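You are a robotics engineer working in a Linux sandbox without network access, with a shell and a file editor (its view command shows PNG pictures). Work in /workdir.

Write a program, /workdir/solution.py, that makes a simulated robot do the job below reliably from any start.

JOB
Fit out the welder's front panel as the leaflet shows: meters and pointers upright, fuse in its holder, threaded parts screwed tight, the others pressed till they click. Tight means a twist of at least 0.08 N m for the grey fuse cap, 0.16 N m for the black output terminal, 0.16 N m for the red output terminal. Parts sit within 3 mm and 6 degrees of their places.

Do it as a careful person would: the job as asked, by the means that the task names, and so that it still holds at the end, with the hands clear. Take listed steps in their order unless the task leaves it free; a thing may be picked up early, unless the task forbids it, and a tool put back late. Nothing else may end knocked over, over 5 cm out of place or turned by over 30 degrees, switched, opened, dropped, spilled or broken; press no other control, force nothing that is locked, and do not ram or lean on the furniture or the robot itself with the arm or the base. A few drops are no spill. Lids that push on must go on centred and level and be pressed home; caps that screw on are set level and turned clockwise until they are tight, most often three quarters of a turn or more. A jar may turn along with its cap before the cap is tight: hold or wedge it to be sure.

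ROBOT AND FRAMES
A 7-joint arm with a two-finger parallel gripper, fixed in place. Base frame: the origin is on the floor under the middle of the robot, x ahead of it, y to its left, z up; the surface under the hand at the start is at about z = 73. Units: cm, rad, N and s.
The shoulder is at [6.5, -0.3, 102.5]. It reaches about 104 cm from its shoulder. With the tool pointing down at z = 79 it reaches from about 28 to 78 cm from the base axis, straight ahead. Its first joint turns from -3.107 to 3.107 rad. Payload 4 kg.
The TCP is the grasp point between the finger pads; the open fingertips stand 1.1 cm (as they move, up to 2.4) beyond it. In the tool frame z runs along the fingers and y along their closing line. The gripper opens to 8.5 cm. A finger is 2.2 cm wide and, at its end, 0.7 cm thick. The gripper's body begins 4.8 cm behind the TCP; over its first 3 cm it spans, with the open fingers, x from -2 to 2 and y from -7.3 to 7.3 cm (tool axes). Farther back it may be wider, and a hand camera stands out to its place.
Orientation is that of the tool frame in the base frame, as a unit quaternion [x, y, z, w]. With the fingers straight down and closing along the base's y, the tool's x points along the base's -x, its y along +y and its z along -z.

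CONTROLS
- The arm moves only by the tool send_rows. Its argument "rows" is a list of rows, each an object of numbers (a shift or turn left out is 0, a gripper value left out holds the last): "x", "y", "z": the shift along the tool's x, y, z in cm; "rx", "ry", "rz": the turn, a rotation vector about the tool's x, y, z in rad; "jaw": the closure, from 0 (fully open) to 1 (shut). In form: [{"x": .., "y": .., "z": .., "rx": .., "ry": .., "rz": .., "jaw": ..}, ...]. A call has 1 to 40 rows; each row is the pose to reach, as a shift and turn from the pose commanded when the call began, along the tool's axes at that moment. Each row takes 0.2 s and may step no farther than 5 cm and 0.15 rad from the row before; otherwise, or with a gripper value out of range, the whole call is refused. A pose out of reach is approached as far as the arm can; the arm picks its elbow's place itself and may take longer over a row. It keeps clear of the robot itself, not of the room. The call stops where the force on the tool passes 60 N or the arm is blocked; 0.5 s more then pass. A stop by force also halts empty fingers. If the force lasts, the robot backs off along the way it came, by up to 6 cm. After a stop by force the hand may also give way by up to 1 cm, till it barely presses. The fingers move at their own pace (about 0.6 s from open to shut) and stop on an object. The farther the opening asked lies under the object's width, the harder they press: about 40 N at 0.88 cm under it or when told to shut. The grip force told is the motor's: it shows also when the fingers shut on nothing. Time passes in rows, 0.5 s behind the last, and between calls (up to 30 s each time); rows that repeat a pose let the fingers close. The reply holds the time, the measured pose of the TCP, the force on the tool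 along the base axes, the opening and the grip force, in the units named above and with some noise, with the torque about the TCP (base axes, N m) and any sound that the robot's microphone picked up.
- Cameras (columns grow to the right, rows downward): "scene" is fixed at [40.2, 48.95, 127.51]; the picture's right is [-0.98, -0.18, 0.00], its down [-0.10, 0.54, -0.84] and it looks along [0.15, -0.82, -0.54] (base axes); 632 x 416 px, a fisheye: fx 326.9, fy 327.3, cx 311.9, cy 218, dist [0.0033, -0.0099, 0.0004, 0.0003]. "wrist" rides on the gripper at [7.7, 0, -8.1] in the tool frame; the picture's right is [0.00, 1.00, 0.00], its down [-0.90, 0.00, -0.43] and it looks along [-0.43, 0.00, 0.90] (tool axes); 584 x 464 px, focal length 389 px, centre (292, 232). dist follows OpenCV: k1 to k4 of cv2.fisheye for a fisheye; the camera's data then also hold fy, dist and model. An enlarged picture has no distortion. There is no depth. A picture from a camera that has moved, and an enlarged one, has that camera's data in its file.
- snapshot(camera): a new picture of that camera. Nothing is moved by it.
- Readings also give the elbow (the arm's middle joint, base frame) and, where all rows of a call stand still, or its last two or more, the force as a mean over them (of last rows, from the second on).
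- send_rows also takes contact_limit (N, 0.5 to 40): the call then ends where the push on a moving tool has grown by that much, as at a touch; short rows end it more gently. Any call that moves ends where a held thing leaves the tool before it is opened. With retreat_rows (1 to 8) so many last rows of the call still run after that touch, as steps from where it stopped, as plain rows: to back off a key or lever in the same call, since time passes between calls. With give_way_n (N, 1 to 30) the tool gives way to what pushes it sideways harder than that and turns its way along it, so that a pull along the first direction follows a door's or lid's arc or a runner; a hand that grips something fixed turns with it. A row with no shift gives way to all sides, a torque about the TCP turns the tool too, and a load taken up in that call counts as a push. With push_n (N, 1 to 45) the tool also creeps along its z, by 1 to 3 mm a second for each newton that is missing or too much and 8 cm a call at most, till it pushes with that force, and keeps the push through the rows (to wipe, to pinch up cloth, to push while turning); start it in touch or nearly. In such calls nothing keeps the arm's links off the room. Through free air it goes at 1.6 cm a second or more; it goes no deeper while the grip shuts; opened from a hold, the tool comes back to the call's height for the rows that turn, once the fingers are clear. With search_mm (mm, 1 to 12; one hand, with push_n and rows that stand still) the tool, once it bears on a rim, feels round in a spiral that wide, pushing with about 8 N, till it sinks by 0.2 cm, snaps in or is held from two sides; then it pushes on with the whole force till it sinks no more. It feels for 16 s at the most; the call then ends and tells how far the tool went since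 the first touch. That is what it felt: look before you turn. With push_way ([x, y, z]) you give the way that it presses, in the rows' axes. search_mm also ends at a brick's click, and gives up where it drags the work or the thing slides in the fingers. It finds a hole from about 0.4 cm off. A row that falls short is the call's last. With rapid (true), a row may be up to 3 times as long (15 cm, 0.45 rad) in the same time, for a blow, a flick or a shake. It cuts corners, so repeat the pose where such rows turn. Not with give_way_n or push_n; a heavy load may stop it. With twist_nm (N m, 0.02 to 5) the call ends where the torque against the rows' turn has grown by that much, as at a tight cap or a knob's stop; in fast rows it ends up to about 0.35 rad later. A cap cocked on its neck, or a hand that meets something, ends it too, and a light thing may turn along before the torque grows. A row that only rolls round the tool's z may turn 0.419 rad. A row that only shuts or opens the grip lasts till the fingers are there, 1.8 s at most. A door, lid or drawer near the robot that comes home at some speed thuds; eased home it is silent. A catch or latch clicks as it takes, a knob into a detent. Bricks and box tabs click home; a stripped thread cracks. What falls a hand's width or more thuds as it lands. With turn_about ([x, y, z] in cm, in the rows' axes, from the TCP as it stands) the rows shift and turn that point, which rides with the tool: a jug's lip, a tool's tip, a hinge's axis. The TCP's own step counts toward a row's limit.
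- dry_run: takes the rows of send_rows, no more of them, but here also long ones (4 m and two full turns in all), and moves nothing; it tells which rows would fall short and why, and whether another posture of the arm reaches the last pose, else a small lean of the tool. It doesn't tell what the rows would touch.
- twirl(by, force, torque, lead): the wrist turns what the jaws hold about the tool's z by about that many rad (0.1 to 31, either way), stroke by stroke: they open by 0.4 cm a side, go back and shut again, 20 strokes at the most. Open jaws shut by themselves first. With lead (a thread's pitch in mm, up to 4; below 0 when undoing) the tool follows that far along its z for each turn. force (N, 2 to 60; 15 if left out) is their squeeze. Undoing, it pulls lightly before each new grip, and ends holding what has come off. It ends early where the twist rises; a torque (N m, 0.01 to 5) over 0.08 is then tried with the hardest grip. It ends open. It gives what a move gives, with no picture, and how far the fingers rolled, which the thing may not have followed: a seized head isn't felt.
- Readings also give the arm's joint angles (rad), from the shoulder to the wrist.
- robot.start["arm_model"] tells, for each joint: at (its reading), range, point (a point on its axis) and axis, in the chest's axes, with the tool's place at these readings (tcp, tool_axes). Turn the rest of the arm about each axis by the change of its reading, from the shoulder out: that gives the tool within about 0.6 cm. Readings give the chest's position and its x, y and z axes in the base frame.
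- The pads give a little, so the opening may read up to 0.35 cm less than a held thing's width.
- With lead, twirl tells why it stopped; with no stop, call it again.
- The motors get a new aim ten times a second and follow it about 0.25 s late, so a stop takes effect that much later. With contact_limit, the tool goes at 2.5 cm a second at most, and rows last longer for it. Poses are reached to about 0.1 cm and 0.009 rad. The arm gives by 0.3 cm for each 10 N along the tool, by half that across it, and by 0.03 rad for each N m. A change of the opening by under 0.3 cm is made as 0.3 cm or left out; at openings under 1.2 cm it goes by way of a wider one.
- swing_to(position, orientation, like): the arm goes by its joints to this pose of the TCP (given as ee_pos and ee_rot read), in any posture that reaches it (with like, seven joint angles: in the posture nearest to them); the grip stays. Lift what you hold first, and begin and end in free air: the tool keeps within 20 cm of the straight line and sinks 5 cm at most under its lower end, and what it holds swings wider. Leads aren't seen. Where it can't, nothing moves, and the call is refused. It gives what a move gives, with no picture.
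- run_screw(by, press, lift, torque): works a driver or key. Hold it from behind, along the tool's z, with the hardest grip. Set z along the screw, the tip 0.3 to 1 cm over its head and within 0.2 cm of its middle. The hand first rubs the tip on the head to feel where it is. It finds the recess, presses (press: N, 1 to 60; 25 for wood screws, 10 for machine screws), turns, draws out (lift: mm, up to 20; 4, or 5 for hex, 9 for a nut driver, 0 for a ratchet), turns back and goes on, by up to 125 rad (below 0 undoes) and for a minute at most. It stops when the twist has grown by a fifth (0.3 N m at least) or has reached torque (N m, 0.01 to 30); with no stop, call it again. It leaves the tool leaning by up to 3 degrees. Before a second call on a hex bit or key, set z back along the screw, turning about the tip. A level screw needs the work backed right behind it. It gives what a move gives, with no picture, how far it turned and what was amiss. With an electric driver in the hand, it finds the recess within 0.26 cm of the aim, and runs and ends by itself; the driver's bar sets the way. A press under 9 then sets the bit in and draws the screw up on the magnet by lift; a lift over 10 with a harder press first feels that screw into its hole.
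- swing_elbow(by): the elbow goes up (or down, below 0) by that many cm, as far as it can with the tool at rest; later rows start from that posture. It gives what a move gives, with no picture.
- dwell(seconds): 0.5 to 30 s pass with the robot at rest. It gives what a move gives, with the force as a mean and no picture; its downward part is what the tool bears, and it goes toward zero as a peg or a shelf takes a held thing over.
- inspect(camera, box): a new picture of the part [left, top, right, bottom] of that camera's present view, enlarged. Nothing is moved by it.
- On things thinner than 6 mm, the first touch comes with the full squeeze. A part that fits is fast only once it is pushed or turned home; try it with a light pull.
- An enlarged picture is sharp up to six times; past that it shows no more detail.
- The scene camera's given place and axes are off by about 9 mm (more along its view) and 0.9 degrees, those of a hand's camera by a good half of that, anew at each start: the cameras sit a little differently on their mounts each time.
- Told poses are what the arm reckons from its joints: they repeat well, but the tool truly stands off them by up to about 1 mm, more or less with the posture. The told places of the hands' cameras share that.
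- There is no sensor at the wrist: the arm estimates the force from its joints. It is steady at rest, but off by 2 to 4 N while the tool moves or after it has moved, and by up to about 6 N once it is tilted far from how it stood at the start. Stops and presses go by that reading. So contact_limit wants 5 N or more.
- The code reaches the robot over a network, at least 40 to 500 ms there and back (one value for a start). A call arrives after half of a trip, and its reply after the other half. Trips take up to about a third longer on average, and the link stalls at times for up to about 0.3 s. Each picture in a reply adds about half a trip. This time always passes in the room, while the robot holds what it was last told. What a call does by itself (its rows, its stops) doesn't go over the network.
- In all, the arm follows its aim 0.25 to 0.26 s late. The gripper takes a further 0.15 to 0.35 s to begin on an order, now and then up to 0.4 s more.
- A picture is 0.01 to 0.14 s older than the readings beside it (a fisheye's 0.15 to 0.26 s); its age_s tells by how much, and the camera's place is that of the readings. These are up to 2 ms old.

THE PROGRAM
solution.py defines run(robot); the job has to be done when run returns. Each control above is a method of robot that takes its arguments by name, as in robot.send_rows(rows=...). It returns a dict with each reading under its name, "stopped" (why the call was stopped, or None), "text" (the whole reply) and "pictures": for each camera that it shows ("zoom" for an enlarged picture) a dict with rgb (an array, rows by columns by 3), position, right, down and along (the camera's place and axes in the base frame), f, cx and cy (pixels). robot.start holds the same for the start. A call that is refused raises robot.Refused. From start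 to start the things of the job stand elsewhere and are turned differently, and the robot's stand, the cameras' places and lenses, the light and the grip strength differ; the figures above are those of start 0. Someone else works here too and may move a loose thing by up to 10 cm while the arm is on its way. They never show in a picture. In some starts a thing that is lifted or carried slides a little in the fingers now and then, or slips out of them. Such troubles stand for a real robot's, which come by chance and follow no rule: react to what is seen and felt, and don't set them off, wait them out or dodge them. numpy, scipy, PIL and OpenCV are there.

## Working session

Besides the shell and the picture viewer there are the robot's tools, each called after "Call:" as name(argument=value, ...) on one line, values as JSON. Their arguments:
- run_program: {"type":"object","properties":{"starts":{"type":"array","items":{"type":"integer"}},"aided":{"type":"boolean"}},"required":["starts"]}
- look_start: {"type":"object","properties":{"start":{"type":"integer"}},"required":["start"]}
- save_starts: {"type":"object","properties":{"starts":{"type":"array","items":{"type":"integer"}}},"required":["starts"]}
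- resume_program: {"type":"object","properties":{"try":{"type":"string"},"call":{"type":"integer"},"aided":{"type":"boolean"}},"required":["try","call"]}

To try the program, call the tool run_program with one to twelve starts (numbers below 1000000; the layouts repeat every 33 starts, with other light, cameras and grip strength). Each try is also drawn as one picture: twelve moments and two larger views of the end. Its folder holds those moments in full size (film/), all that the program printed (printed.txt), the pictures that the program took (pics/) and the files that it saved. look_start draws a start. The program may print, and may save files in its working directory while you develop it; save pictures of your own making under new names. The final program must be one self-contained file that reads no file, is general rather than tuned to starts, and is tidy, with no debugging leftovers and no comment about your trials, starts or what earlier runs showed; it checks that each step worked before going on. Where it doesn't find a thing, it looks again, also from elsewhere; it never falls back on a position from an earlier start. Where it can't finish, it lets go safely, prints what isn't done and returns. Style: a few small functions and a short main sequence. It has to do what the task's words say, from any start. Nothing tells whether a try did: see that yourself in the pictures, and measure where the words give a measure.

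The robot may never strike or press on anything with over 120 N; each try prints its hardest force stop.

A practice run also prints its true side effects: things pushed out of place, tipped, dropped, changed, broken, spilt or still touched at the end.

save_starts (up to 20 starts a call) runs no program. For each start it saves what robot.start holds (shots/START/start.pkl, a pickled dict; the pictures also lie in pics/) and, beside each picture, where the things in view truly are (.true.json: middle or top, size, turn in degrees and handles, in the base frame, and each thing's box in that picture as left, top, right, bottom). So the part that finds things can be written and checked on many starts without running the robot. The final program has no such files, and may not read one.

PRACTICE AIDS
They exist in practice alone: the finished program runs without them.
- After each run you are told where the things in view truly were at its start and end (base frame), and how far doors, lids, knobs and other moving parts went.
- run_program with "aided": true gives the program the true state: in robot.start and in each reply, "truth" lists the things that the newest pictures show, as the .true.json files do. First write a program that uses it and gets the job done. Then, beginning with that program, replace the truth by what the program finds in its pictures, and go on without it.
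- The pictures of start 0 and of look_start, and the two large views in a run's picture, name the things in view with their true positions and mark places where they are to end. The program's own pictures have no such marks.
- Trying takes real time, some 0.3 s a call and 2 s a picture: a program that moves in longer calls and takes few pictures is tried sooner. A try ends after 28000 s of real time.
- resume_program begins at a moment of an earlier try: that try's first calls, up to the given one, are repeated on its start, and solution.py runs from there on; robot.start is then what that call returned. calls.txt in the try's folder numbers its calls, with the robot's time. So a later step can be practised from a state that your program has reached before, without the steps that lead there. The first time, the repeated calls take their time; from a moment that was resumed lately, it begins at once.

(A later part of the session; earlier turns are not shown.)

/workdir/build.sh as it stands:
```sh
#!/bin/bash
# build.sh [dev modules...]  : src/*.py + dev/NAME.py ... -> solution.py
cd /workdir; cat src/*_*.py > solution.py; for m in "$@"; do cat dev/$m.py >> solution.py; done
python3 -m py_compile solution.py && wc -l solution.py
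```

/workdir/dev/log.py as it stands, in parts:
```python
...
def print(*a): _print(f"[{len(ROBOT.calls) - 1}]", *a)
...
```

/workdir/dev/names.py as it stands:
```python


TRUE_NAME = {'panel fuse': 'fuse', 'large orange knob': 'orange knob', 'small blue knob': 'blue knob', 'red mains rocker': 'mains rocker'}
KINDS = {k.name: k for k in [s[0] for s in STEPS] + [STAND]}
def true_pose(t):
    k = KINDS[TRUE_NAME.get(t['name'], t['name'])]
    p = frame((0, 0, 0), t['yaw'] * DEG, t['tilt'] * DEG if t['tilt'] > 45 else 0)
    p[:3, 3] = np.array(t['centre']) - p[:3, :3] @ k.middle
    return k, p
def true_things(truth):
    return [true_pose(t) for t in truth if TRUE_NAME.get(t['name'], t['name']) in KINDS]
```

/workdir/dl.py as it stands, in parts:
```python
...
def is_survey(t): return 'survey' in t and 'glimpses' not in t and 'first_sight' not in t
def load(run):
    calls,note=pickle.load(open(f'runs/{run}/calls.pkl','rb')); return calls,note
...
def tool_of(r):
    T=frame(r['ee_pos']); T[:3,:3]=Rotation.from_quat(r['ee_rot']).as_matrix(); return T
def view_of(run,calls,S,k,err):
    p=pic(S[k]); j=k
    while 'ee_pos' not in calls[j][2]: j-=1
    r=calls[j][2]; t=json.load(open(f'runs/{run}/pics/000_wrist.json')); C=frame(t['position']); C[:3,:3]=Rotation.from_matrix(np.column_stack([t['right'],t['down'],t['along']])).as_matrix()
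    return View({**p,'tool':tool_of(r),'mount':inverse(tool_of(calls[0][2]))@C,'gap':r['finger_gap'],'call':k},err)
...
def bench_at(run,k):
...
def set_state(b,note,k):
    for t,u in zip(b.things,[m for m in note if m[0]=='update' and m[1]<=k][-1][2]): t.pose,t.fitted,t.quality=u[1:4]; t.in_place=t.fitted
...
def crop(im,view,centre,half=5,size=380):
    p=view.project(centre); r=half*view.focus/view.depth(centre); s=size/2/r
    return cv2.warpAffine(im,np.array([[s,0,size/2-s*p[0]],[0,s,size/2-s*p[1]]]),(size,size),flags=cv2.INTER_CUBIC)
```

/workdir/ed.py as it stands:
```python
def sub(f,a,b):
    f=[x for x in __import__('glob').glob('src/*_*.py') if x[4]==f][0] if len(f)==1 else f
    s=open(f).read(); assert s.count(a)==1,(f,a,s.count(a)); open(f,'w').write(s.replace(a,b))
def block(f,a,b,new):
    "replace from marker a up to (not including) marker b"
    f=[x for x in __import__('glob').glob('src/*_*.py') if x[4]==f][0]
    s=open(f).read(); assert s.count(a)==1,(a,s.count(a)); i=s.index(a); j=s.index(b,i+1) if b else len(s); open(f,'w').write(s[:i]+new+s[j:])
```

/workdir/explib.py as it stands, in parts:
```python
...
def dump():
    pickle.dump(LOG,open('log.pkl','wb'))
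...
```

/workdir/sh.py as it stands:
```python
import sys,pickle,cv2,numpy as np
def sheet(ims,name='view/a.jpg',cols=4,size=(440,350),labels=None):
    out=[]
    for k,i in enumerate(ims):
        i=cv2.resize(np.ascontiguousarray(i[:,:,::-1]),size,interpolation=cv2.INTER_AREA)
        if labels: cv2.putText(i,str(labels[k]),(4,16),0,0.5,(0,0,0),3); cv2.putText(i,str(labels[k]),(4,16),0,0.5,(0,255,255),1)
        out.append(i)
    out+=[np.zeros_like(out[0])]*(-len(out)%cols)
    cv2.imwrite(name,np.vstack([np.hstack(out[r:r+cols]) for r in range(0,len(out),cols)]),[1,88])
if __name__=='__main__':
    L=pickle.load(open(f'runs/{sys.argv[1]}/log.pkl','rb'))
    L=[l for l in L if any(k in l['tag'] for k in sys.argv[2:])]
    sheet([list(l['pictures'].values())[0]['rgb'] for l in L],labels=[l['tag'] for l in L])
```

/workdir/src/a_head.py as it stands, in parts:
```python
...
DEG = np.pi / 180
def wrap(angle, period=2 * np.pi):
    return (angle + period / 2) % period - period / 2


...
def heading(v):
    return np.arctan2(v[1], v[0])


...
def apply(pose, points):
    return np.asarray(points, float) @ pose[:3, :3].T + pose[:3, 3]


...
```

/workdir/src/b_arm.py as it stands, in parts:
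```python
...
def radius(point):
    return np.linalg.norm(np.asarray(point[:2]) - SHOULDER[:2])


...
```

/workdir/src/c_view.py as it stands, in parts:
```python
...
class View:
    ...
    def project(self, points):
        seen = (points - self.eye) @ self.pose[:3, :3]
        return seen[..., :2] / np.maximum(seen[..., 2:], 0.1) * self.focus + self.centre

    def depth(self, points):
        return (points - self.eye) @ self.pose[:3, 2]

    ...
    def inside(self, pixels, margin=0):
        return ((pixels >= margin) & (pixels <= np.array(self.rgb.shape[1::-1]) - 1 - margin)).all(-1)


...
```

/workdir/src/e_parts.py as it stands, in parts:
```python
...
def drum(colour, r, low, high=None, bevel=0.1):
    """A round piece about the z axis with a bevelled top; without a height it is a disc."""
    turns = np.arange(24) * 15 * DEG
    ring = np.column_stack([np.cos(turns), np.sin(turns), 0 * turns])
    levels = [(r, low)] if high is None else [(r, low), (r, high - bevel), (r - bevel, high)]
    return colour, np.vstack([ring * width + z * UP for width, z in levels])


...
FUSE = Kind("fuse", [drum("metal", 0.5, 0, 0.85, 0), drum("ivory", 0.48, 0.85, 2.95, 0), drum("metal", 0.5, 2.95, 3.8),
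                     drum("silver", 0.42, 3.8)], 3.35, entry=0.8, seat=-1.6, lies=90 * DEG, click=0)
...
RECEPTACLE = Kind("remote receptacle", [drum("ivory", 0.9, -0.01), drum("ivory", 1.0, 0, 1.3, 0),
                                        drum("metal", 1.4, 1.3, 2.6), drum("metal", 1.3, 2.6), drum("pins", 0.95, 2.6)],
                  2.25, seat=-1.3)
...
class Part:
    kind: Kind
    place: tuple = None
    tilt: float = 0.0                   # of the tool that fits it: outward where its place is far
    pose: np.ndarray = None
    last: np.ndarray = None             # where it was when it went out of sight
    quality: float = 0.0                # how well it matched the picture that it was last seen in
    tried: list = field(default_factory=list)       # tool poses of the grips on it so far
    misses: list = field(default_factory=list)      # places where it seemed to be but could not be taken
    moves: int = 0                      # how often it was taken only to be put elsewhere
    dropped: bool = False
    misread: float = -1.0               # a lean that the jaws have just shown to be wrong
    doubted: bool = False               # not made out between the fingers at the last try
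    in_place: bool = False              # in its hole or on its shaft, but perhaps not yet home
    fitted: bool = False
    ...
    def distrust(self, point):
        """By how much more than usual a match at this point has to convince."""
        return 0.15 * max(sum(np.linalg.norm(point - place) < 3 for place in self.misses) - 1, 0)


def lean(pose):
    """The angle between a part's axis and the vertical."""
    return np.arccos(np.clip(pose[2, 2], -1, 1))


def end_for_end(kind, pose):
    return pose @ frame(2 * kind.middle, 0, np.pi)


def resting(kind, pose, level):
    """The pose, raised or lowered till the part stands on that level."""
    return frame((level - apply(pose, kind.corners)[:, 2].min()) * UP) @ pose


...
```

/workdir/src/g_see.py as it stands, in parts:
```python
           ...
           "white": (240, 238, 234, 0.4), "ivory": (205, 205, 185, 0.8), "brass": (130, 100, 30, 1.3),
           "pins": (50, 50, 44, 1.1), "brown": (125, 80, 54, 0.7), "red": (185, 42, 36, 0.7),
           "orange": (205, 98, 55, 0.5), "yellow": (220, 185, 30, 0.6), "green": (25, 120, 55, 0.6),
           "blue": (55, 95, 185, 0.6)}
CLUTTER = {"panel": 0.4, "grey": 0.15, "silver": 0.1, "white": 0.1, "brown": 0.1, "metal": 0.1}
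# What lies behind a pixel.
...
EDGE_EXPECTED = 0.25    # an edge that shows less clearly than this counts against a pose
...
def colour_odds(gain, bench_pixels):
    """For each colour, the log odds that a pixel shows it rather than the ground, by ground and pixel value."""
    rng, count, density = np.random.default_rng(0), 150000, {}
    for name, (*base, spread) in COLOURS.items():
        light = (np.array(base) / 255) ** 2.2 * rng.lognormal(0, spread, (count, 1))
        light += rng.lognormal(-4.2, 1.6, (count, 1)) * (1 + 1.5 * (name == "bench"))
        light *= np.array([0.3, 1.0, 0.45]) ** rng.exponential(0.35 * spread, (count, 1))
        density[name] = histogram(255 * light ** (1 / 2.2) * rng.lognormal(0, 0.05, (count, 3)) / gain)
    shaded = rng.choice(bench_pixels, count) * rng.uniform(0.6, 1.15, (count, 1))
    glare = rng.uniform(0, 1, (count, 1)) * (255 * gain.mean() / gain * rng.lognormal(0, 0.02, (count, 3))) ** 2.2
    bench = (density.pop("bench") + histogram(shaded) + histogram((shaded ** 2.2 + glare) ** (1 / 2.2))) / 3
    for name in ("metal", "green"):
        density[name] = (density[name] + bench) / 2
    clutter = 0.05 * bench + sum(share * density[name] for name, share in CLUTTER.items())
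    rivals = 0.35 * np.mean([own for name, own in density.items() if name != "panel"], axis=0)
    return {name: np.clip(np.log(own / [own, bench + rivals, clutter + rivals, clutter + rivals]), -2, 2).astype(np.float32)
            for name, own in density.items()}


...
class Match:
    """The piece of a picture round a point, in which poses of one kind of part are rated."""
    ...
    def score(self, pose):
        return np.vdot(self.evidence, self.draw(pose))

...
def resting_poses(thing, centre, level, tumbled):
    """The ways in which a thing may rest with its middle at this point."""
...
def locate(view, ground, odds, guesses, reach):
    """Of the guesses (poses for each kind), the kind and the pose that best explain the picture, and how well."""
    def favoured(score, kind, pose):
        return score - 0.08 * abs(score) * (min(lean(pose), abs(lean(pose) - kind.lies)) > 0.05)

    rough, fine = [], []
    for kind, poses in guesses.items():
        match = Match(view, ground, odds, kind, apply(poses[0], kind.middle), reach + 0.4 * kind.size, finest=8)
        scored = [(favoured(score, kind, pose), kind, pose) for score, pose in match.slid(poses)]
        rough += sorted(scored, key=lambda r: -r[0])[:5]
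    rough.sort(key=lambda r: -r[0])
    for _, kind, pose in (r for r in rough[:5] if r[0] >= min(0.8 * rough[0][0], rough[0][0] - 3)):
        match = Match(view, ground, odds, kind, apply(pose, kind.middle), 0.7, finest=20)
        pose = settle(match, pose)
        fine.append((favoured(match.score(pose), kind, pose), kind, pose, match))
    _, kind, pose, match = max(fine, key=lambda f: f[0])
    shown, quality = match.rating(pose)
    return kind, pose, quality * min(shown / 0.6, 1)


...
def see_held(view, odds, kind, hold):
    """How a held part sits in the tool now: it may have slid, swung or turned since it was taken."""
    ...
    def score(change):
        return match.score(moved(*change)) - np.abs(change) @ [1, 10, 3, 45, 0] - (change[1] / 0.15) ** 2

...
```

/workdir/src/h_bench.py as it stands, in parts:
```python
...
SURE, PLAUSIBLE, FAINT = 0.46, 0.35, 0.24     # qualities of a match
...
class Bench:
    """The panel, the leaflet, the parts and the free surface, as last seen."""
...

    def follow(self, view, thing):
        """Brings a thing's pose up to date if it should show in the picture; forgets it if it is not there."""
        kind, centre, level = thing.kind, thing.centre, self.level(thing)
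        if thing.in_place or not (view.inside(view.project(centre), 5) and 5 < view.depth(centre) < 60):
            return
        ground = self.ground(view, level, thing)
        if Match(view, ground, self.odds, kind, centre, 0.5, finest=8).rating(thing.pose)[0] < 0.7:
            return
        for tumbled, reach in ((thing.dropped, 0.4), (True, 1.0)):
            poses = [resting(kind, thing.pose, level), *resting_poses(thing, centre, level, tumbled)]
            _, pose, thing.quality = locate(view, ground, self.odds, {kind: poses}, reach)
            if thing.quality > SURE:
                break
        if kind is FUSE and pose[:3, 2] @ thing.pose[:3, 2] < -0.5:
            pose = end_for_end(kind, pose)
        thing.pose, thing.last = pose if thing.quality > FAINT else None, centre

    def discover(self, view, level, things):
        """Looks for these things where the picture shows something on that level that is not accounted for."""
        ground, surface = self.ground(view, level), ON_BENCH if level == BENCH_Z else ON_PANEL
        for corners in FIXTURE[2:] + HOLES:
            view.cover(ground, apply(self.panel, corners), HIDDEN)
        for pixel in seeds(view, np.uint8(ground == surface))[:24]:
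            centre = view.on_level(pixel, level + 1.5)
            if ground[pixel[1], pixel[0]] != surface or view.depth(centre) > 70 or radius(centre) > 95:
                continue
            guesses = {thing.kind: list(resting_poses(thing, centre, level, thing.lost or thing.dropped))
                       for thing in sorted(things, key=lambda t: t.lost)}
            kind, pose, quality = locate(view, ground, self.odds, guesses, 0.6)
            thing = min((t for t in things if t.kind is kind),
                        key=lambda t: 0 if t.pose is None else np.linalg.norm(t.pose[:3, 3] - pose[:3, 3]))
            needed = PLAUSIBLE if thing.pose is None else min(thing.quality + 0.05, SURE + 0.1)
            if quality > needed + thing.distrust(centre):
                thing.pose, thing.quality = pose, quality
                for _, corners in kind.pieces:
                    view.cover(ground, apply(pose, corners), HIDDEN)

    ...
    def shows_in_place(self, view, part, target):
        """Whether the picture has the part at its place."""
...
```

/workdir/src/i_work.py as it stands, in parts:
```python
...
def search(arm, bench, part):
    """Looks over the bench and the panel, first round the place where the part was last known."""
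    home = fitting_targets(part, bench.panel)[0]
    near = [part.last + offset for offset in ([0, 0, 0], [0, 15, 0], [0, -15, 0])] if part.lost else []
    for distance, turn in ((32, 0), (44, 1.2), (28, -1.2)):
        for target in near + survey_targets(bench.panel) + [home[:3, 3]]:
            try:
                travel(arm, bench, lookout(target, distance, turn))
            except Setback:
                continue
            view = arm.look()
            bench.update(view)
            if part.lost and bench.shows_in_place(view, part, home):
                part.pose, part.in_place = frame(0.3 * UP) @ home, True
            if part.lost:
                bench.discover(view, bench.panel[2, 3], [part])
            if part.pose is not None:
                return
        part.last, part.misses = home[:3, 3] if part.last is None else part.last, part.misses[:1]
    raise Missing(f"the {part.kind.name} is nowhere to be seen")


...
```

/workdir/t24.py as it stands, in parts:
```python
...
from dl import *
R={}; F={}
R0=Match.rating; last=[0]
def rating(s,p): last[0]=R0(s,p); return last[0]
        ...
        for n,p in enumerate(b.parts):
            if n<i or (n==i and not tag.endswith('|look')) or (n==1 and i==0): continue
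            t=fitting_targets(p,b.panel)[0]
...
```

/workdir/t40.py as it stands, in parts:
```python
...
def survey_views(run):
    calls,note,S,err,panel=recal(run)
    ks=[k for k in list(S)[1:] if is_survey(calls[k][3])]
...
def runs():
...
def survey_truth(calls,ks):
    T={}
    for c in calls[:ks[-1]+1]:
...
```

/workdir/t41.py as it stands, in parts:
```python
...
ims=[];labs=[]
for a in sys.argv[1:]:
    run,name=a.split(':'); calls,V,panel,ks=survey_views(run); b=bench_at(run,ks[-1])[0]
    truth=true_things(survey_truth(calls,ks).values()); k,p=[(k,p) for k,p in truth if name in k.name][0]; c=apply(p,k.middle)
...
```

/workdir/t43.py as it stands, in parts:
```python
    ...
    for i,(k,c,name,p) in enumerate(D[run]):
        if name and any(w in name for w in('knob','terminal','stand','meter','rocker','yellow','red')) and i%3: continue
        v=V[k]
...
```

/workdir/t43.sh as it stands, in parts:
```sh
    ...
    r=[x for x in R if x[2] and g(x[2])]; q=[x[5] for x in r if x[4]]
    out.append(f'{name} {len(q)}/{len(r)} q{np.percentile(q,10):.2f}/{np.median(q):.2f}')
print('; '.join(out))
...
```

```bash
cd /workdir && export OMP_NUM_THREADS=1 && sed -i 's/b=bench_at(run,ks\[-1\])\[0\]$/b=bench_at(run,ks[-1])[0]; b.easel=find_easel(V,panel)/' t41.py && cat > t45.py <<'EOF'
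"t45.py run name : history of a thing in the survey"
from t40 import *
run,name=sys.argv[1:3]; calls,V,panel,ks=survey_views(run); U0=Bench.update; ims=[]; labs=[]
truth=[apply(p,k.middle) for k,p in true_things(survey_truth(calls,ks).values()) if name in k.name]; print(run,name,np.round(truth,1))
def U(s,v):
    t=[t for t in s.things if name in t.kind.name][0]; c0=t.centre if t.pose is not None else None; q0=t.quality; U0(s,v)
    if t.quality!=q0:
        c=t.centre if t.pose is not None else c0; print('  ',v.picture['call'],c.round(1),t.pose is not None and round(lean(t.pose)/DEG),round(t.quality,2)); im=v.rgb.copy()
        ims.append(crop(im,v,c,4,200)); labs.append(f'{run[9:]} {v.picture["call"]} {t.quality:.2f}')
Bench.update=U; Bench(panel,V)
L=pickle.load(open('ims.pkl','rb')) if os.path.exists('ims.pkl') else ([],[]); L=(L[0]+ims,L[1]+labs); pickle.dump(L,open('ims.pkl','wb')); sheet(L[0],labels=L[1],cols=8,size=(200,200))
EOF
rm -f ims.pkl; python t45.py 017_start29 recep; python t45.py 019_start9 recep; python t45.py 022_start18 recep; python t45.py 019_start12 green;  python t45.py 019_start30 green
```

```text
017_start29 recep [[93.  39.7 74.3]]
019_start9 recep [[35.6 13.8 74.3]]
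   11 [ 72.7 -15.4  74.3] 0 0.41
   20 [35.6 13.7 74.3] 0 0.61
   23 [35.7 13.8 74.3] 0 0.53
   26 [35.6 13.9 74.3] 0 0.45
   29 [58.7 23.2 74.3] 0 0.48
022_start18 recep [[ 6.6 74.7 74.3]]
   15 [ 6.6 74.7 74.3] 0 0.5
   18 [ 6.6 74.7 74.3] 0 0.66
   21 [ 6.5 74.7 74.3] 0 0.45
   24 [ 7.3 46.3 74.3] 0 0.5
019_start12 green [[ 70.7 -15.8  74.1]]
   8 [ 70.6 -15.6  74.1] 96 0.38
   11 [ 70.9 -16.   74.1] 96 0.34
   23 [ 70.1 -14.1  74.4] 0 0.41
019_start30 green [[65.3 -9.2 74.1]]
   8 [65.2 -9.2 74.1] 96 0.46
   11 [65.3 -9.1 74.1] 96 0.51
   23 [65.1 -9.2 74.1] 96 0.45
   29 [65.2 -9.2 74.1] 96 0.37
   32 [64.8 -7.6 74.4] 0 0.34
   35 [64.7 -7.4 74.4] 0 0.36Traceback (most recent call last):
  File "/workdir/t45.py", line 11, in <module>
    L=pickle.load(open('ims.pkl','rb')) if os.path.exists('ims.pkl') else ([],[]); L=(L[0]+ims,L[1]+labs); pickle.dump(L,open('ims.pkl','wb')); sheet(L[0],labels=L[1],cols=8,size=(200,200))
                                                                                                                                                ~~~~~^^^^^^^^^^^^^^^^^^^^^^^^^^^^^^^^^^^^^^^^
  File "/workdir/sh.py", line 8, in sheet
    out+=[np.zeros_like(out[0])]*(-len(out)%cols)
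                        ~~~^^^
IndexError: list index out of range
```

View /workdir/view/a.jpg

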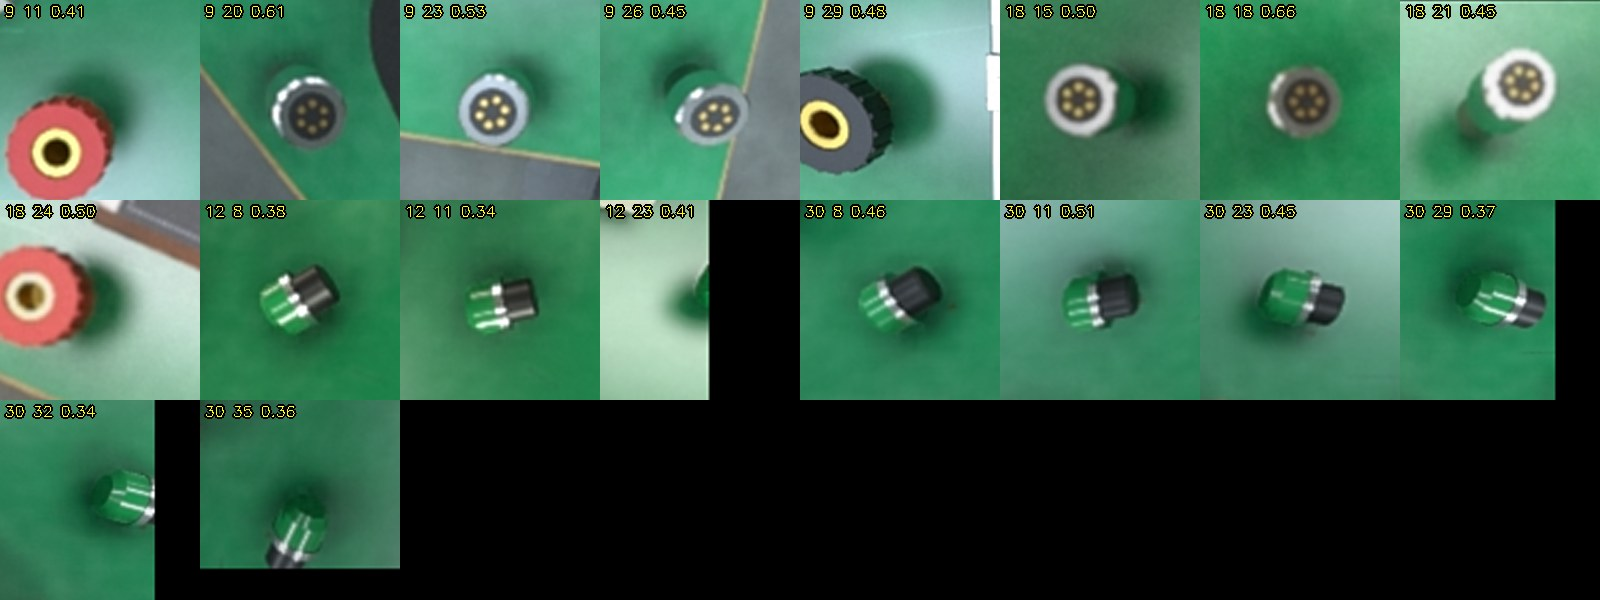

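```bash
cd /workdir && export OMP_NUM_THREADS=1 && cat > e.py <<'EOF'
from ed import *
sub('h',' or radius(centre) > 95:',':')
sub('g','quality * min(shown / 0.6, 1)','quality * min(shown / 0.8, 1)')
block('h','    def follow(','    def discover(','''    def follow(self, view, thing):
        """Brings a thing's pose up to date if it should show in the picture; forgets it if it is not there."""
        kind, centre, level = thing.kind, thing.centre, self.level(thing)
        framed = view.inside(view.project(apply(thing.pose, kind.corners))).all() and 5 < view.depth(centre) < 60
        if thing.in_place or not framed:
            return
        ground = self.ground(view, level, thing)
        if Match(view, ground, self.odds, kind, centre, 0.5, finest=8).rating(thing.pose)[0] < 0.7:
            return
        for tumbled, reach in ((thing.dropped, 0.4), (True, 1.0)):
            poses = [resting(kind, thing.pose, level), *resting_poses(thing, centre, level, tumbled)]
            _, pose, quality = locate(view, ground, self.odds, {kind: poses}, reach)
            if quality > SURE:
                break
        if kind is FUSE and pose[:3, 2] @ thing.pose[:3, 2] < -0.5:
            pose = end_for_end(kind, pose)
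        thing.pose, thing.last = pose if quality > FAINT else None, centre
        thing.quality = max(quality, thing.quality - 0.03)

''')
sub('e','# how well it matched the picture that it was last seen in','# how well it has lately matched the pictures')
EOF
python e.py; (python t40.py 0 > a.log 2>&1 & python t40.py 1 > b.log 2>&1; wait; cat a.log b.log | sort | cut -c5- | sed 's/easel.*n1/n1/' | grep -v '\[\]')
R="019_start5 019_start6 019_start9 019_start10 019_start11 019_start12 019_start19 019_start25 019_start30 024_start21"; python t24.py $R > a.log & python t21.py $R; wait; cat a.log
```

```text
start22 20s n15 q0.40/0.70 ['axis remote receptacle 180 q0.51']
start22 16s n15 q0.41/0.70 ['axis remote receptacle 180 q0.51']
start20 23s n15 q0.51/0.74 ['MISS fuse']
start24 23s n15 q0.43/0.72 ['axis green pilot light 87 q0.43']
start21 20s n15 q0.55/0.72 ['axis red pilot light 83 q0.56']
fuse                   true [0.36 0.45 0.46 0.46 0.46 0.48] moved [] false max [ 0.2   0.04  0.06 -0.05] med [ 0.   -0.08 -0.17 -0.17]
grey fuse cap          true [0.51 0.61 0.63 0.65 0.66 0.69] moved [] false max [0.22 0.11 0.1  0.02] med [-1.   -1.   -1.   -0.62]
black output terminal  true [0.57 0.6  0.61 0.62 0.64 0.64] moved [] false max [ 0.14  0.18 -0.01 -0.02] med [-1.   -0.5  -0.09 -0.18]
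red output terminal    true [0.66 0.67 0.7  0.72 0.72 0.73] moved [[8.72, -0.23]] false max [0.17 0.16 0.03 0.13] med [ 0.07 -1.   -0.06 -0.18]
square ammeter         true [0.46 0.49 0.56 0.57 0.57 0.6 ] moved [] false max [0.52 0.38 0.14 0.01] med [ 0.27 -1.   -1.   -0.08]
round voltmeter        true [0.44 0.58 0.6  0.62 0.65 0.66] moved [] false max [ 0.4   0.1  -0.01 -0.04] med [ 0.07 -1.   -1.   -0.14]
green pilot light      true [0.22 0.25 0.27 0.3  0.34 0.34] moved [] false max [0.24 0.23 0.16 0.32] med [ 0.12 -0.   -0.04 -0.06]
yellow pilot light     true [0.27 0.33 0.39 0.42 0.42 0.43] moved [] false max [0.44 0.26 0.11 0.08] med [ 0.17 -0.03 -0.16 -0.19]
red pilot light        true [0.41 0.42 0.44 0.46 0.47 0.48] moved [] false max [0.5  0.29 0.11 0.23] med [ 0.2  -0.08 -0.24 -0.19]
remote receptacle      true [0.43 0.44 0.52 0.52 0.54 0.56] moved [] false max [0.22 0.1  0.02 0.11] med [ 0.04  0.02 -0.1  -0.14]
mains rocker           true [0.67 0.69 0.72 0.72 0.73 0.73] moved [] false max [ 0.42  0.34 -0.02 -0.15] med [ 0.24 -1.   -0.14 -0.24]
blue knob              true [0.63 0.64 0.65 0.66 0.66 0.7 ] moved [] false max [ 0.31  0.17  0.   -0.16] med [-0.5  -0.04 -0.23 -0.22]
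orange knob            true [0.65 0.67 0.7  0.7  0.71 0.73] moved [] false max [ 0.28  0.15 -1.   -0.16] med [-1.    0.04 -1.   -0.24]
fuse                   seated [ 88.05  93.53  97.26 100.38 100.54 101.18 103.07 108.5 ] empty []
grey fuse cap          seated [0.41 0.45 0.47 0.47 0.48 0.48 0.49 0.51] empty []
black output terminal  seated [0.36 0.38 0.4  0.41 0.42 0.46 0.46 0.46] empty [ 0.04  0.04 -0.01 -0.02]
red output terminal    seated [0.71 0.72 0.73 0.73 0.73 0.73 0.74 0.74] empty [-0.08 -0.09 -0.12 -0.12]
square ammeter         seated [0.46 0.51 0.53 0.53 0.57 0.57 0.59 0.6 ] empty [0.01 0.  ]
round voltmeter        seated [0.55 0.64 0.65 0.65 0.68 0.68 0.68 0.69] empty [-0.11 -0.11 -0.11 -0.12]
green pilot light      seated [0.57 0.57 0.57 0.58 0.59 0.61 0.61 0.61] empty [ 0.03 -0.03 -0.08 -0.08]
yellow pilot light     seated [0.54 0.55 0.56 0.58 0.58 0.58 0.64 0.64] empty [-0.05 -0.06 -0.09 -0.09]
red pilot light        seated [0.58 0.59 0.59 0.64 0.65 0.66 0.67 0.68] empty [-0.08 -0.09 -0.09 -0.1 ]
remote receptacle      seated [0.32 0.34 0.37 0.37 0.4  0.4  0.41 0.42] empty [0.18 0.06 0.03 0.03]
mains rocker           seated [0.61 0.63 0.64 0.64 0.66 0.67 0.68 0.69] empty [0.26 0.25 0.19 0.19]
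blue knob              seated [0.63 0.65 0.65 0.66 0.68 0.69 0.71 0.74] empty [-0.01 -0.05 -0.07 -0.09]
orange knob            seated [0.67 0.69 0.7  0.72 0.72 0.73 0.74 0.75] empty [-0.14 -0.15 -0.15 -0.15]
```

```bash
cd /workdir && export OMP_NUM_THREADS=1 && rm -f ims.pkl; python t45.py 017_start22 recep; cat > e.py <<'EOF'
from ed import *
sub('e','drum("metal", 1.3, 2.6), drum("pins"','drum("chrome", 1.3, 2.6), drum("pins"')
sub('g','''    for name in ("metal", "green"):
        density[name] = (density[name] + bench) / 2
''','''    for name, share in BENCH_LIKE.items():
        density[name] += share * (bench - density[name])
''')
sub('g','CLUTTER = ','BENCH_LIKE = {"metal": 0.5, "green": 0.5, "chrome": 0.2}     # how often a colour looks just like the bench\nCLUTTER = ')
sub('g','"blue": (55, 95, 185, 0.6)}','"blue": (55, 95, 185, 0.6), "chrome": (160, 160, 157, 1.0)}')
sub('t43.py',"        if name and any(","        if os.environ.get('ONLY') and not(name and os.environ['ONLY'] in name): continue\n        if name and any(")
sub('t24.py',"R={}; F={}","exec(os.environ.get('OV',''));R={}; F={}")
sub('t24.py',"            if n<i or","            if os.environ.get('ONLY','') not in p.kind.name: continue\n            if n<i or")
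EOF
python e.py; sed -i 's/^    out.append/    if q: out.append/' t43.sh
f='("recep" in name and tilt>20)'; R="019_start5 019_start6 019_start9 019_start10 019_start11 019_start12 019_start19 019_start25 019_start30 024_start21"
for o in "pass" "BENCH_LIKE['chrome']=.3;COLOURS['pins']=(58,57,50,.9)" ; do echo "== $o"; export OV="$o" ONLY=recep; bash t43.sh; python t38.py 0 "$f" > a.log & python t38.py 1 "$f" | tail -1; wait; tail -1 a.log; python t24.py $R; done
```

```text
017_start22 recep [[48.4 24.5 74.3]]
   13 [48.3 24.5 74.3] 0 0.52
   19 [48.4 24.6 74.3] 0 0.58
   22 [48.4 24.5 74.3] 0 0.57
   25 [47.5 26.1 74.3] 73 0.54
   34 [47.9 24.6 74.3] 180 0.51
== pass
recep 89/89 q0.44/0.55
wrong []
false []
[12, np.int64(9)] [0.58 0.34 0.58 0.61 0.33 0.33 0.46 0.67 0.37 0.39 0.66 0.56]
[6, np.int64(3)] [0.38 0.46 0.   0.34 0.   0.41]
remote receptacle      seated [0.36 0.36 0.38 0.39 0.42 0.43 0.44 0.44] empty [0.18 0.11 0.05 0.04]
== BENCH_LIKE['chrome']=.3;COLOURS['pins']=(58,57,50,.9)
recep 89/89 q0.45/0.56
wrong []
false []
[12, np.int64(9)] [0.58 0.34 0.58 0.61 0.34 0.34 0.45 0.67 0.37 0.39 0.66 0.56]
[6, np.int64(3)] [0.38 0.46 0.   0.34 0.   0.41]
remote receptacle      seated [0.36 0.37 0.39 0.4  0.43 0.43 0.44 0.44] empty [ 0.15  0.05  0.02 -0.02]
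```

View /workdir/view/a.jpg

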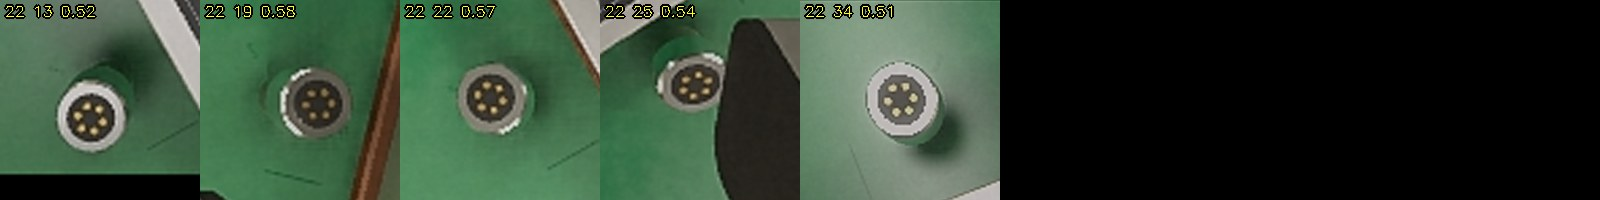

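```bash
cd /workdir && export OMP_NUM_THREADS=1 && cat > e.py <<'EOF'
from ed import *
sub('g','''    for name, share in BENCH_LIKE.items():
        density[name] += share * (bench - density[name])
''','''    for name, other, share in BLENDS:
        density[name] += share * (density.get(other, bench) - density[name])
''')
block('g','BENCH_LIKE = ','CLUTTER = ','''# Colours that look like another one over a share of their surface.
BLENDS = [("metal", "bench", 0.5), ("green", "bench", 0.5), ("chrome", "bench", 0.3), ("pins", "brass", 0.3)]
''')
sub('g','"pins": (50, 50, 44, 1.1)','"pins": (50, 50, 47, 1.0)')
sub('h','''        for tumbled, reach in ((thing.dropped, 0.4), (True, 1.0)):
            poses = [resting(kind, thing.pose, level), *resting_poses(thing, centre, level, tumbled)]
            _, pose, quality = locate(view, ground, self.odds, {kind: poses}, reach)
            if quality > SURE:
                break
''','''
        def best(tumbled, reach):
            poses = [resting(kind, thing.pose, level), *resting_poses(thing, centre, level, tumbled)]
            return locate(view, ground, self.odds, {kind: poses}, reach)[1:]

        pose, quality = best(thing.dropped, 0.4)
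        if quality < SURE:
            other = best(True, 1.0)
            pose, quality = other if other[1] > max(quality + 0.08, PLAUSIBLE) else (pose, quality)
''')
sub('i','if part.lost and bench.shows_in_place(view, part, home):','if part.lost and not part.distrust(apply(home, part.kind.middle)) and bench.shows_in_place(view, part, home):')
EOF
python e.py
f='("recep" in name and tilt>20)'; R="019_start5 019_start6 019_start9 019_start10 019_start11 019_start12 019_start19 019_start25 019_start30 024_start21"
for o in "pass" ; do echo "== $o"; export OV="$o" ONLY=recep; bash t43.sh; python t38.py 0 "$f" > a.log & python t38.py 1 "$f" | tail -1; wait; tail -1 a.log; python t24.py $R; done; unset OV ONLY
(python t40.py 0 > a.log 2>&1 & python t40.py 1 > b.log 2>&1; wait; cat a.log b.log | sort | cut -c5- | sed 's/easel.*n1/n1/' | grep -v '\[\]')
```

```text
== pass
recep 89/89 q0.46/0.58
wrong []
false []
[12, np.int64(9)] [0.58 0.34 0.59 0.62 0.35 0.34 0.46 0.68 0.37 0.4  0.67 0.57]
[6, np.int64(4)] [0.38 0.46 0.37 0.35 0.   0.42]
remote receptacle      seated [0.37 0.37 0.4  0.4  0.44 0.44 0.45 0.45] empty [0.17 0.12 0.04 0.03]
start19 24s n15 q0.43/0.73 ['axis fuse 90 q0.43']
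start20 26s n15 q0.52/0.75 ['MISS fuse']
start24 25s n15 q0.44/0.72 ['axis green pilot light 91 q0.44']
start21 17s n15 q0.55/0.73 ['axis red pilot light 83 q0.56']
```

```bash
cd /workdir && export OMP_NUM_THREADS=1 && cat > t46.py <<'EOF'
"see_held replay: logged fit vs present code, against the truth"
from dl import *
R={}
for run in sys.argv[1:]:
    b,calls,note,S,err=bench_at(run,40)
    for m in note:
        if m[0]!='see_held': continue
        k=m[1]; name,h0,h1=m[2]; T=tool_of(calls[k-1][2]); tr=[(kd,p) for kd,p in true_things(calls[k-1][2].get('truth',[])) if kd.name==name]
        if not tr: continue
        kd,p=min(tr,key=lambda t:np.linalg.norm(t[1][:3,3]-T[:3,3])); h2=see_held(view_of(run,calls,S,k,err),b.odds,kd,h0)
        e=lambda h:[*((apply(T@h,kd.middle)-apply(p,kd.middle))@T[:3,:3])[[0,2]],(wrap(heading((T@h)[:3,1])-heading(p[:3,1]),np.pi if kd.square else 2*np.pi)/DEG if kd.period else 0),lean(T@h)/DEG-lean(T@h0)/DEG]
        R.setdefault(name,[]).append(e(h1)+e(h2))
for n,r in R.items():
    r=np.array(r); print(f'{n:22}{len(r):3} old max',np.abs(r[:,:4]).max(0).round(2),'new max',np.abs(r[:,4:]).max(0).round(2),'sd z',r[:,[1,5]].std(0).round(2))
EOF
python t46.py 019_start5 019_start6 019_start9 019_start10 019_start11 019_start12 019_start19 019_start25 019_start30 024_start21 022_start14 022_start1;  rm -f ims.pkl; python t45.py 019_start19 fuse
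```

```text
fuse                   12 old max [0.22 0.22 0.   0.  ] new max [0.22 0.23 0.   0.  ] sd z [0.09 0.09]
grey fuse cap          11 old max [0.1  0.12 0.   0.  ] new max [0.1  0.12 0.   0.  ] sd z [0.06 0.06]
black output terminal  10 old max [0.1  0.17 0.   1.1 ] new max [0.1  0.17 0.   1.1 ] sd z [0.08 0.08]
red output terminal    11 old max [0.08 0.14 0.   1.7 ] new max [0.08 0.17 0.   1.7 ] sd z [0.05 0.06]
square ammeter         11 old max [0.24 0.21 1.28 0.8 ] new max [0.24 0.2  1.28 0.8 ] sd z [0.1  0.09]
round voltmeter        10 old max [0.13 0.15 1.12 1.13] new max [0.12 0.18 1.12 1.13] sd z [0.07 0.08]
green pilot light      10 old max [0.16 0.17 0.   0.25] new max [0.16 0.16 0.   0.47] sd z [0.07 0.07]
yellow pilot light     11 old max [0.14 0.1  0.   0.  ] new max [0.14 0.1  0.   0.54] sd z [0.05 0.05]
red pilot light        11 old max [0.1  0.15 0.   0.48] new max [0.11 0.16 0.   0.28] sd z [0.09 0.09]
remote receptacle      11 old max [0.14 0.16 0.   0.53] new max [0.13 0.13 0.   0.53] sd z [0.07 0.07]
mains rocker           11 old max [0.21 0.24 2.22 1.95] new max [0.19 0.23 3.37 0.84] sd z [0.09 0.1 ]
blue knob              22 old max [0.28 0.2  3.11 0.  ] new max [0.29 0.2  1.19 0.  ] sd z [0.07 0.07]
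orange knob            11 old max [0.16 0.17 1.42 1.58] new max [0.15 0.16 0.76 2.15] sd z [0.06 0.06]
019_start19 fuse [[ 43.5 -16.2  74.3]
 [ 47.   32.5  73.8]
 [ 54.7  26.8  74.9]]
   14 [54.7 26.7 74.9] 0 0.37
   17 [54.7 26.8 74.9] 0 0.49
   20 [54.7 26.8 74.9] 0 0.56
   23 [54.7 26.8 74.9] 0 0.53
   26 [54.7 26.8 74.9] 0 0.5
   29 [54.7 26.8 74.9] 0 0.49
   32 [54.7 26.8 74.9] 0 0.46
   35 [54.5 27.1 73.5] 90 0.43
```

```bash
cd /workdir && export OMP_NUM_THREADS=1 && cat > t47.py <<'EOF'
"quality and score of the right and the wrong common stance, for fuse and lights, in survey and hover looks"
from t40 import *
out=[]; ims=[]; labs=[]
for run in [r for r in runs() if r[:3] in('017','018','019','022','024')][int(sys.argv[1])::2]:
    b,calls,note,S,err=bench_at(run,40)
    for k in S:
        tag=calls[k][3]
        if not(is_survey(tag) or tag.endswith('look<aim_at<take')) or k<6: continue
        v=None
        for kd,p in true_things(calls[k][2].get('truth',[])):
            if not kd.lies or not(is_survey(tag) and kd.name[0] in 'fg' or tag.startswith(kd.name)) or not 73<apply(p,kd.middle)[2]<75.5: continue
            if v is None: v=view_of(run,calls,S,k,err); set_state(b,note,max(k,40))
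            c=apply(p,kd.middle)
            if not v.inside(v.project(c),30) or v.depth(c)>60: continue
            t=[t for t in b.things if t.kind is kd][0]; g=b.ground(v,73,t); m=Match(v,g,b.odds,kd,c,.7,finest=20)
            if m.rating(p)[0]<.7: continue
            P=list(resting_poses(Part(kd),c,73,False)); r=[]
            for same in (True,False):
                _,pp,q=locate(v,g,b.odds,{kd:[x for x in P if (abs(lean(x)-lean(p))<.3)==same]},.4); r+=[q,m.score(pp)]
            out.append((run,k,kd.name,lean(p)>1,is_survey(tag),*r))
pickle.dump(out,open(f'res{sys.argv[1]}.pkl','wb'))
EOF
python t47.py 0 & python t47.py 1; wait; python - <<'EOF'
import pickle,numpy as np
R=pickle.load(open('res0.pkl','rb'))+pickle.load(open('res1.pkl','rb'))
for key in sorted({(x[2][:5],x[3],x[4]) for x in R}):
    r=np.array([x[5:] for x in R if (x[2][:5],x[3],x[4])==key]); print(key[0],'lying' if key[1] else 'stand','survey' if key[2] else 'hover ',len(r),'q',np.percentile(r[:,0],[0,10,50]).round(2),'wrong q',np.percentile(r[:,2],[50,90,100]).round(2),'dq',np.sort(r[:,0]-r[:,2])[:4].round(2),'ds',np.sort(r[:,1]-r[:,3])[:4].round(1))
EOF
```

```text
fuse stand hover  11 q [0.42 0.47 0.52] wrong q [0.17 0.22 0.23] dq [0.26 0.31 0.31 0.32] ds [4.8 5.7 6.  6.6]
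fuse stand survey 61 q [0.2  0.32 0.48] wrong q [0.27 0.35 0.49] dq [-0.04 -0.01  0.    0.04] ds [-0.9 -0.8  0.2  0.4]
fuse lying hover  4 q [0.48 0.49 0.51] wrong q [0.2  0.26 0.28] dq [0.26 0.29 0.31 0.32] ds [5.9 6.  6.3 6.8]
fuse lying survey 5 q [0.47 0.47 0.49] wrong q [0.13 0.33 0.34] dq [0.15 0.22 0.36 0.4 ] ds [3.4 7.3 9.2 9.5]
green stand hover  9 q [0.48 0.49 0.52] wrong q [0.14 0.18 0.19] dq [0.33 0.35 0.35 0.36] ds [11.2 11.6 11.6 12.3]
green lying hover  16 q [0.18 0.39 0.5 ] wrong q [0.2  0.33 0.36] dq [0.04 0.13 0.16 0.18] ds [1.4 5.1 6.4 7.1]
green lying survey 35 q [0.28 0.35 0.49] wrong q [0.18 0.35 0.39] dq [0.05 0.06 0.1  0.12] ds [2.1 3.4 4.7 5.4]
red p stand hover  9 q [0.7  0.71 0.72] wrong q [0.27 0.29 0.31] dq [0.42 0.43 0.43 0.44] ds [14.5 14.6 14.7 15. ]
red p lying hover  16 q [0.5  0.53 0.6 ] wrong q [0.27 0.4  0.45] dq [0.18 0.18 0.2  0.21] ds [5.9 6.  6.3 6.3]Traceback (most recent call last):
  File "/workdir/t47.py", line 19, in <module>
    _,pp,q=locate(v,g,b.odds,{kd:[x for x in P if (abs(lean(x)-lean(p))<.3)==same]},.4); r+=[q,m.score(pp)]
           ~~~~~~^^^^^^^^^^^^^^^^^^^^^^^^^^^^^^^^^^^^^^^^^^^^^^^^^^^^^^^^^^^^^^^^^^^^^^
  File "<string>", line 904, in locate
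IndexError: list index out of range
Traceback (most recent call last):
  File "<stdin>", line 4, in <module>
ValueError: setting an array element with a sequence. The requested array has an inhomogeneous shape after 2 dimensions. The detected shape was (43, 2) + inhomogeneous part.
```

```bash
cd /workdir
./build.sh log
```

```text
1505 solution.py
```

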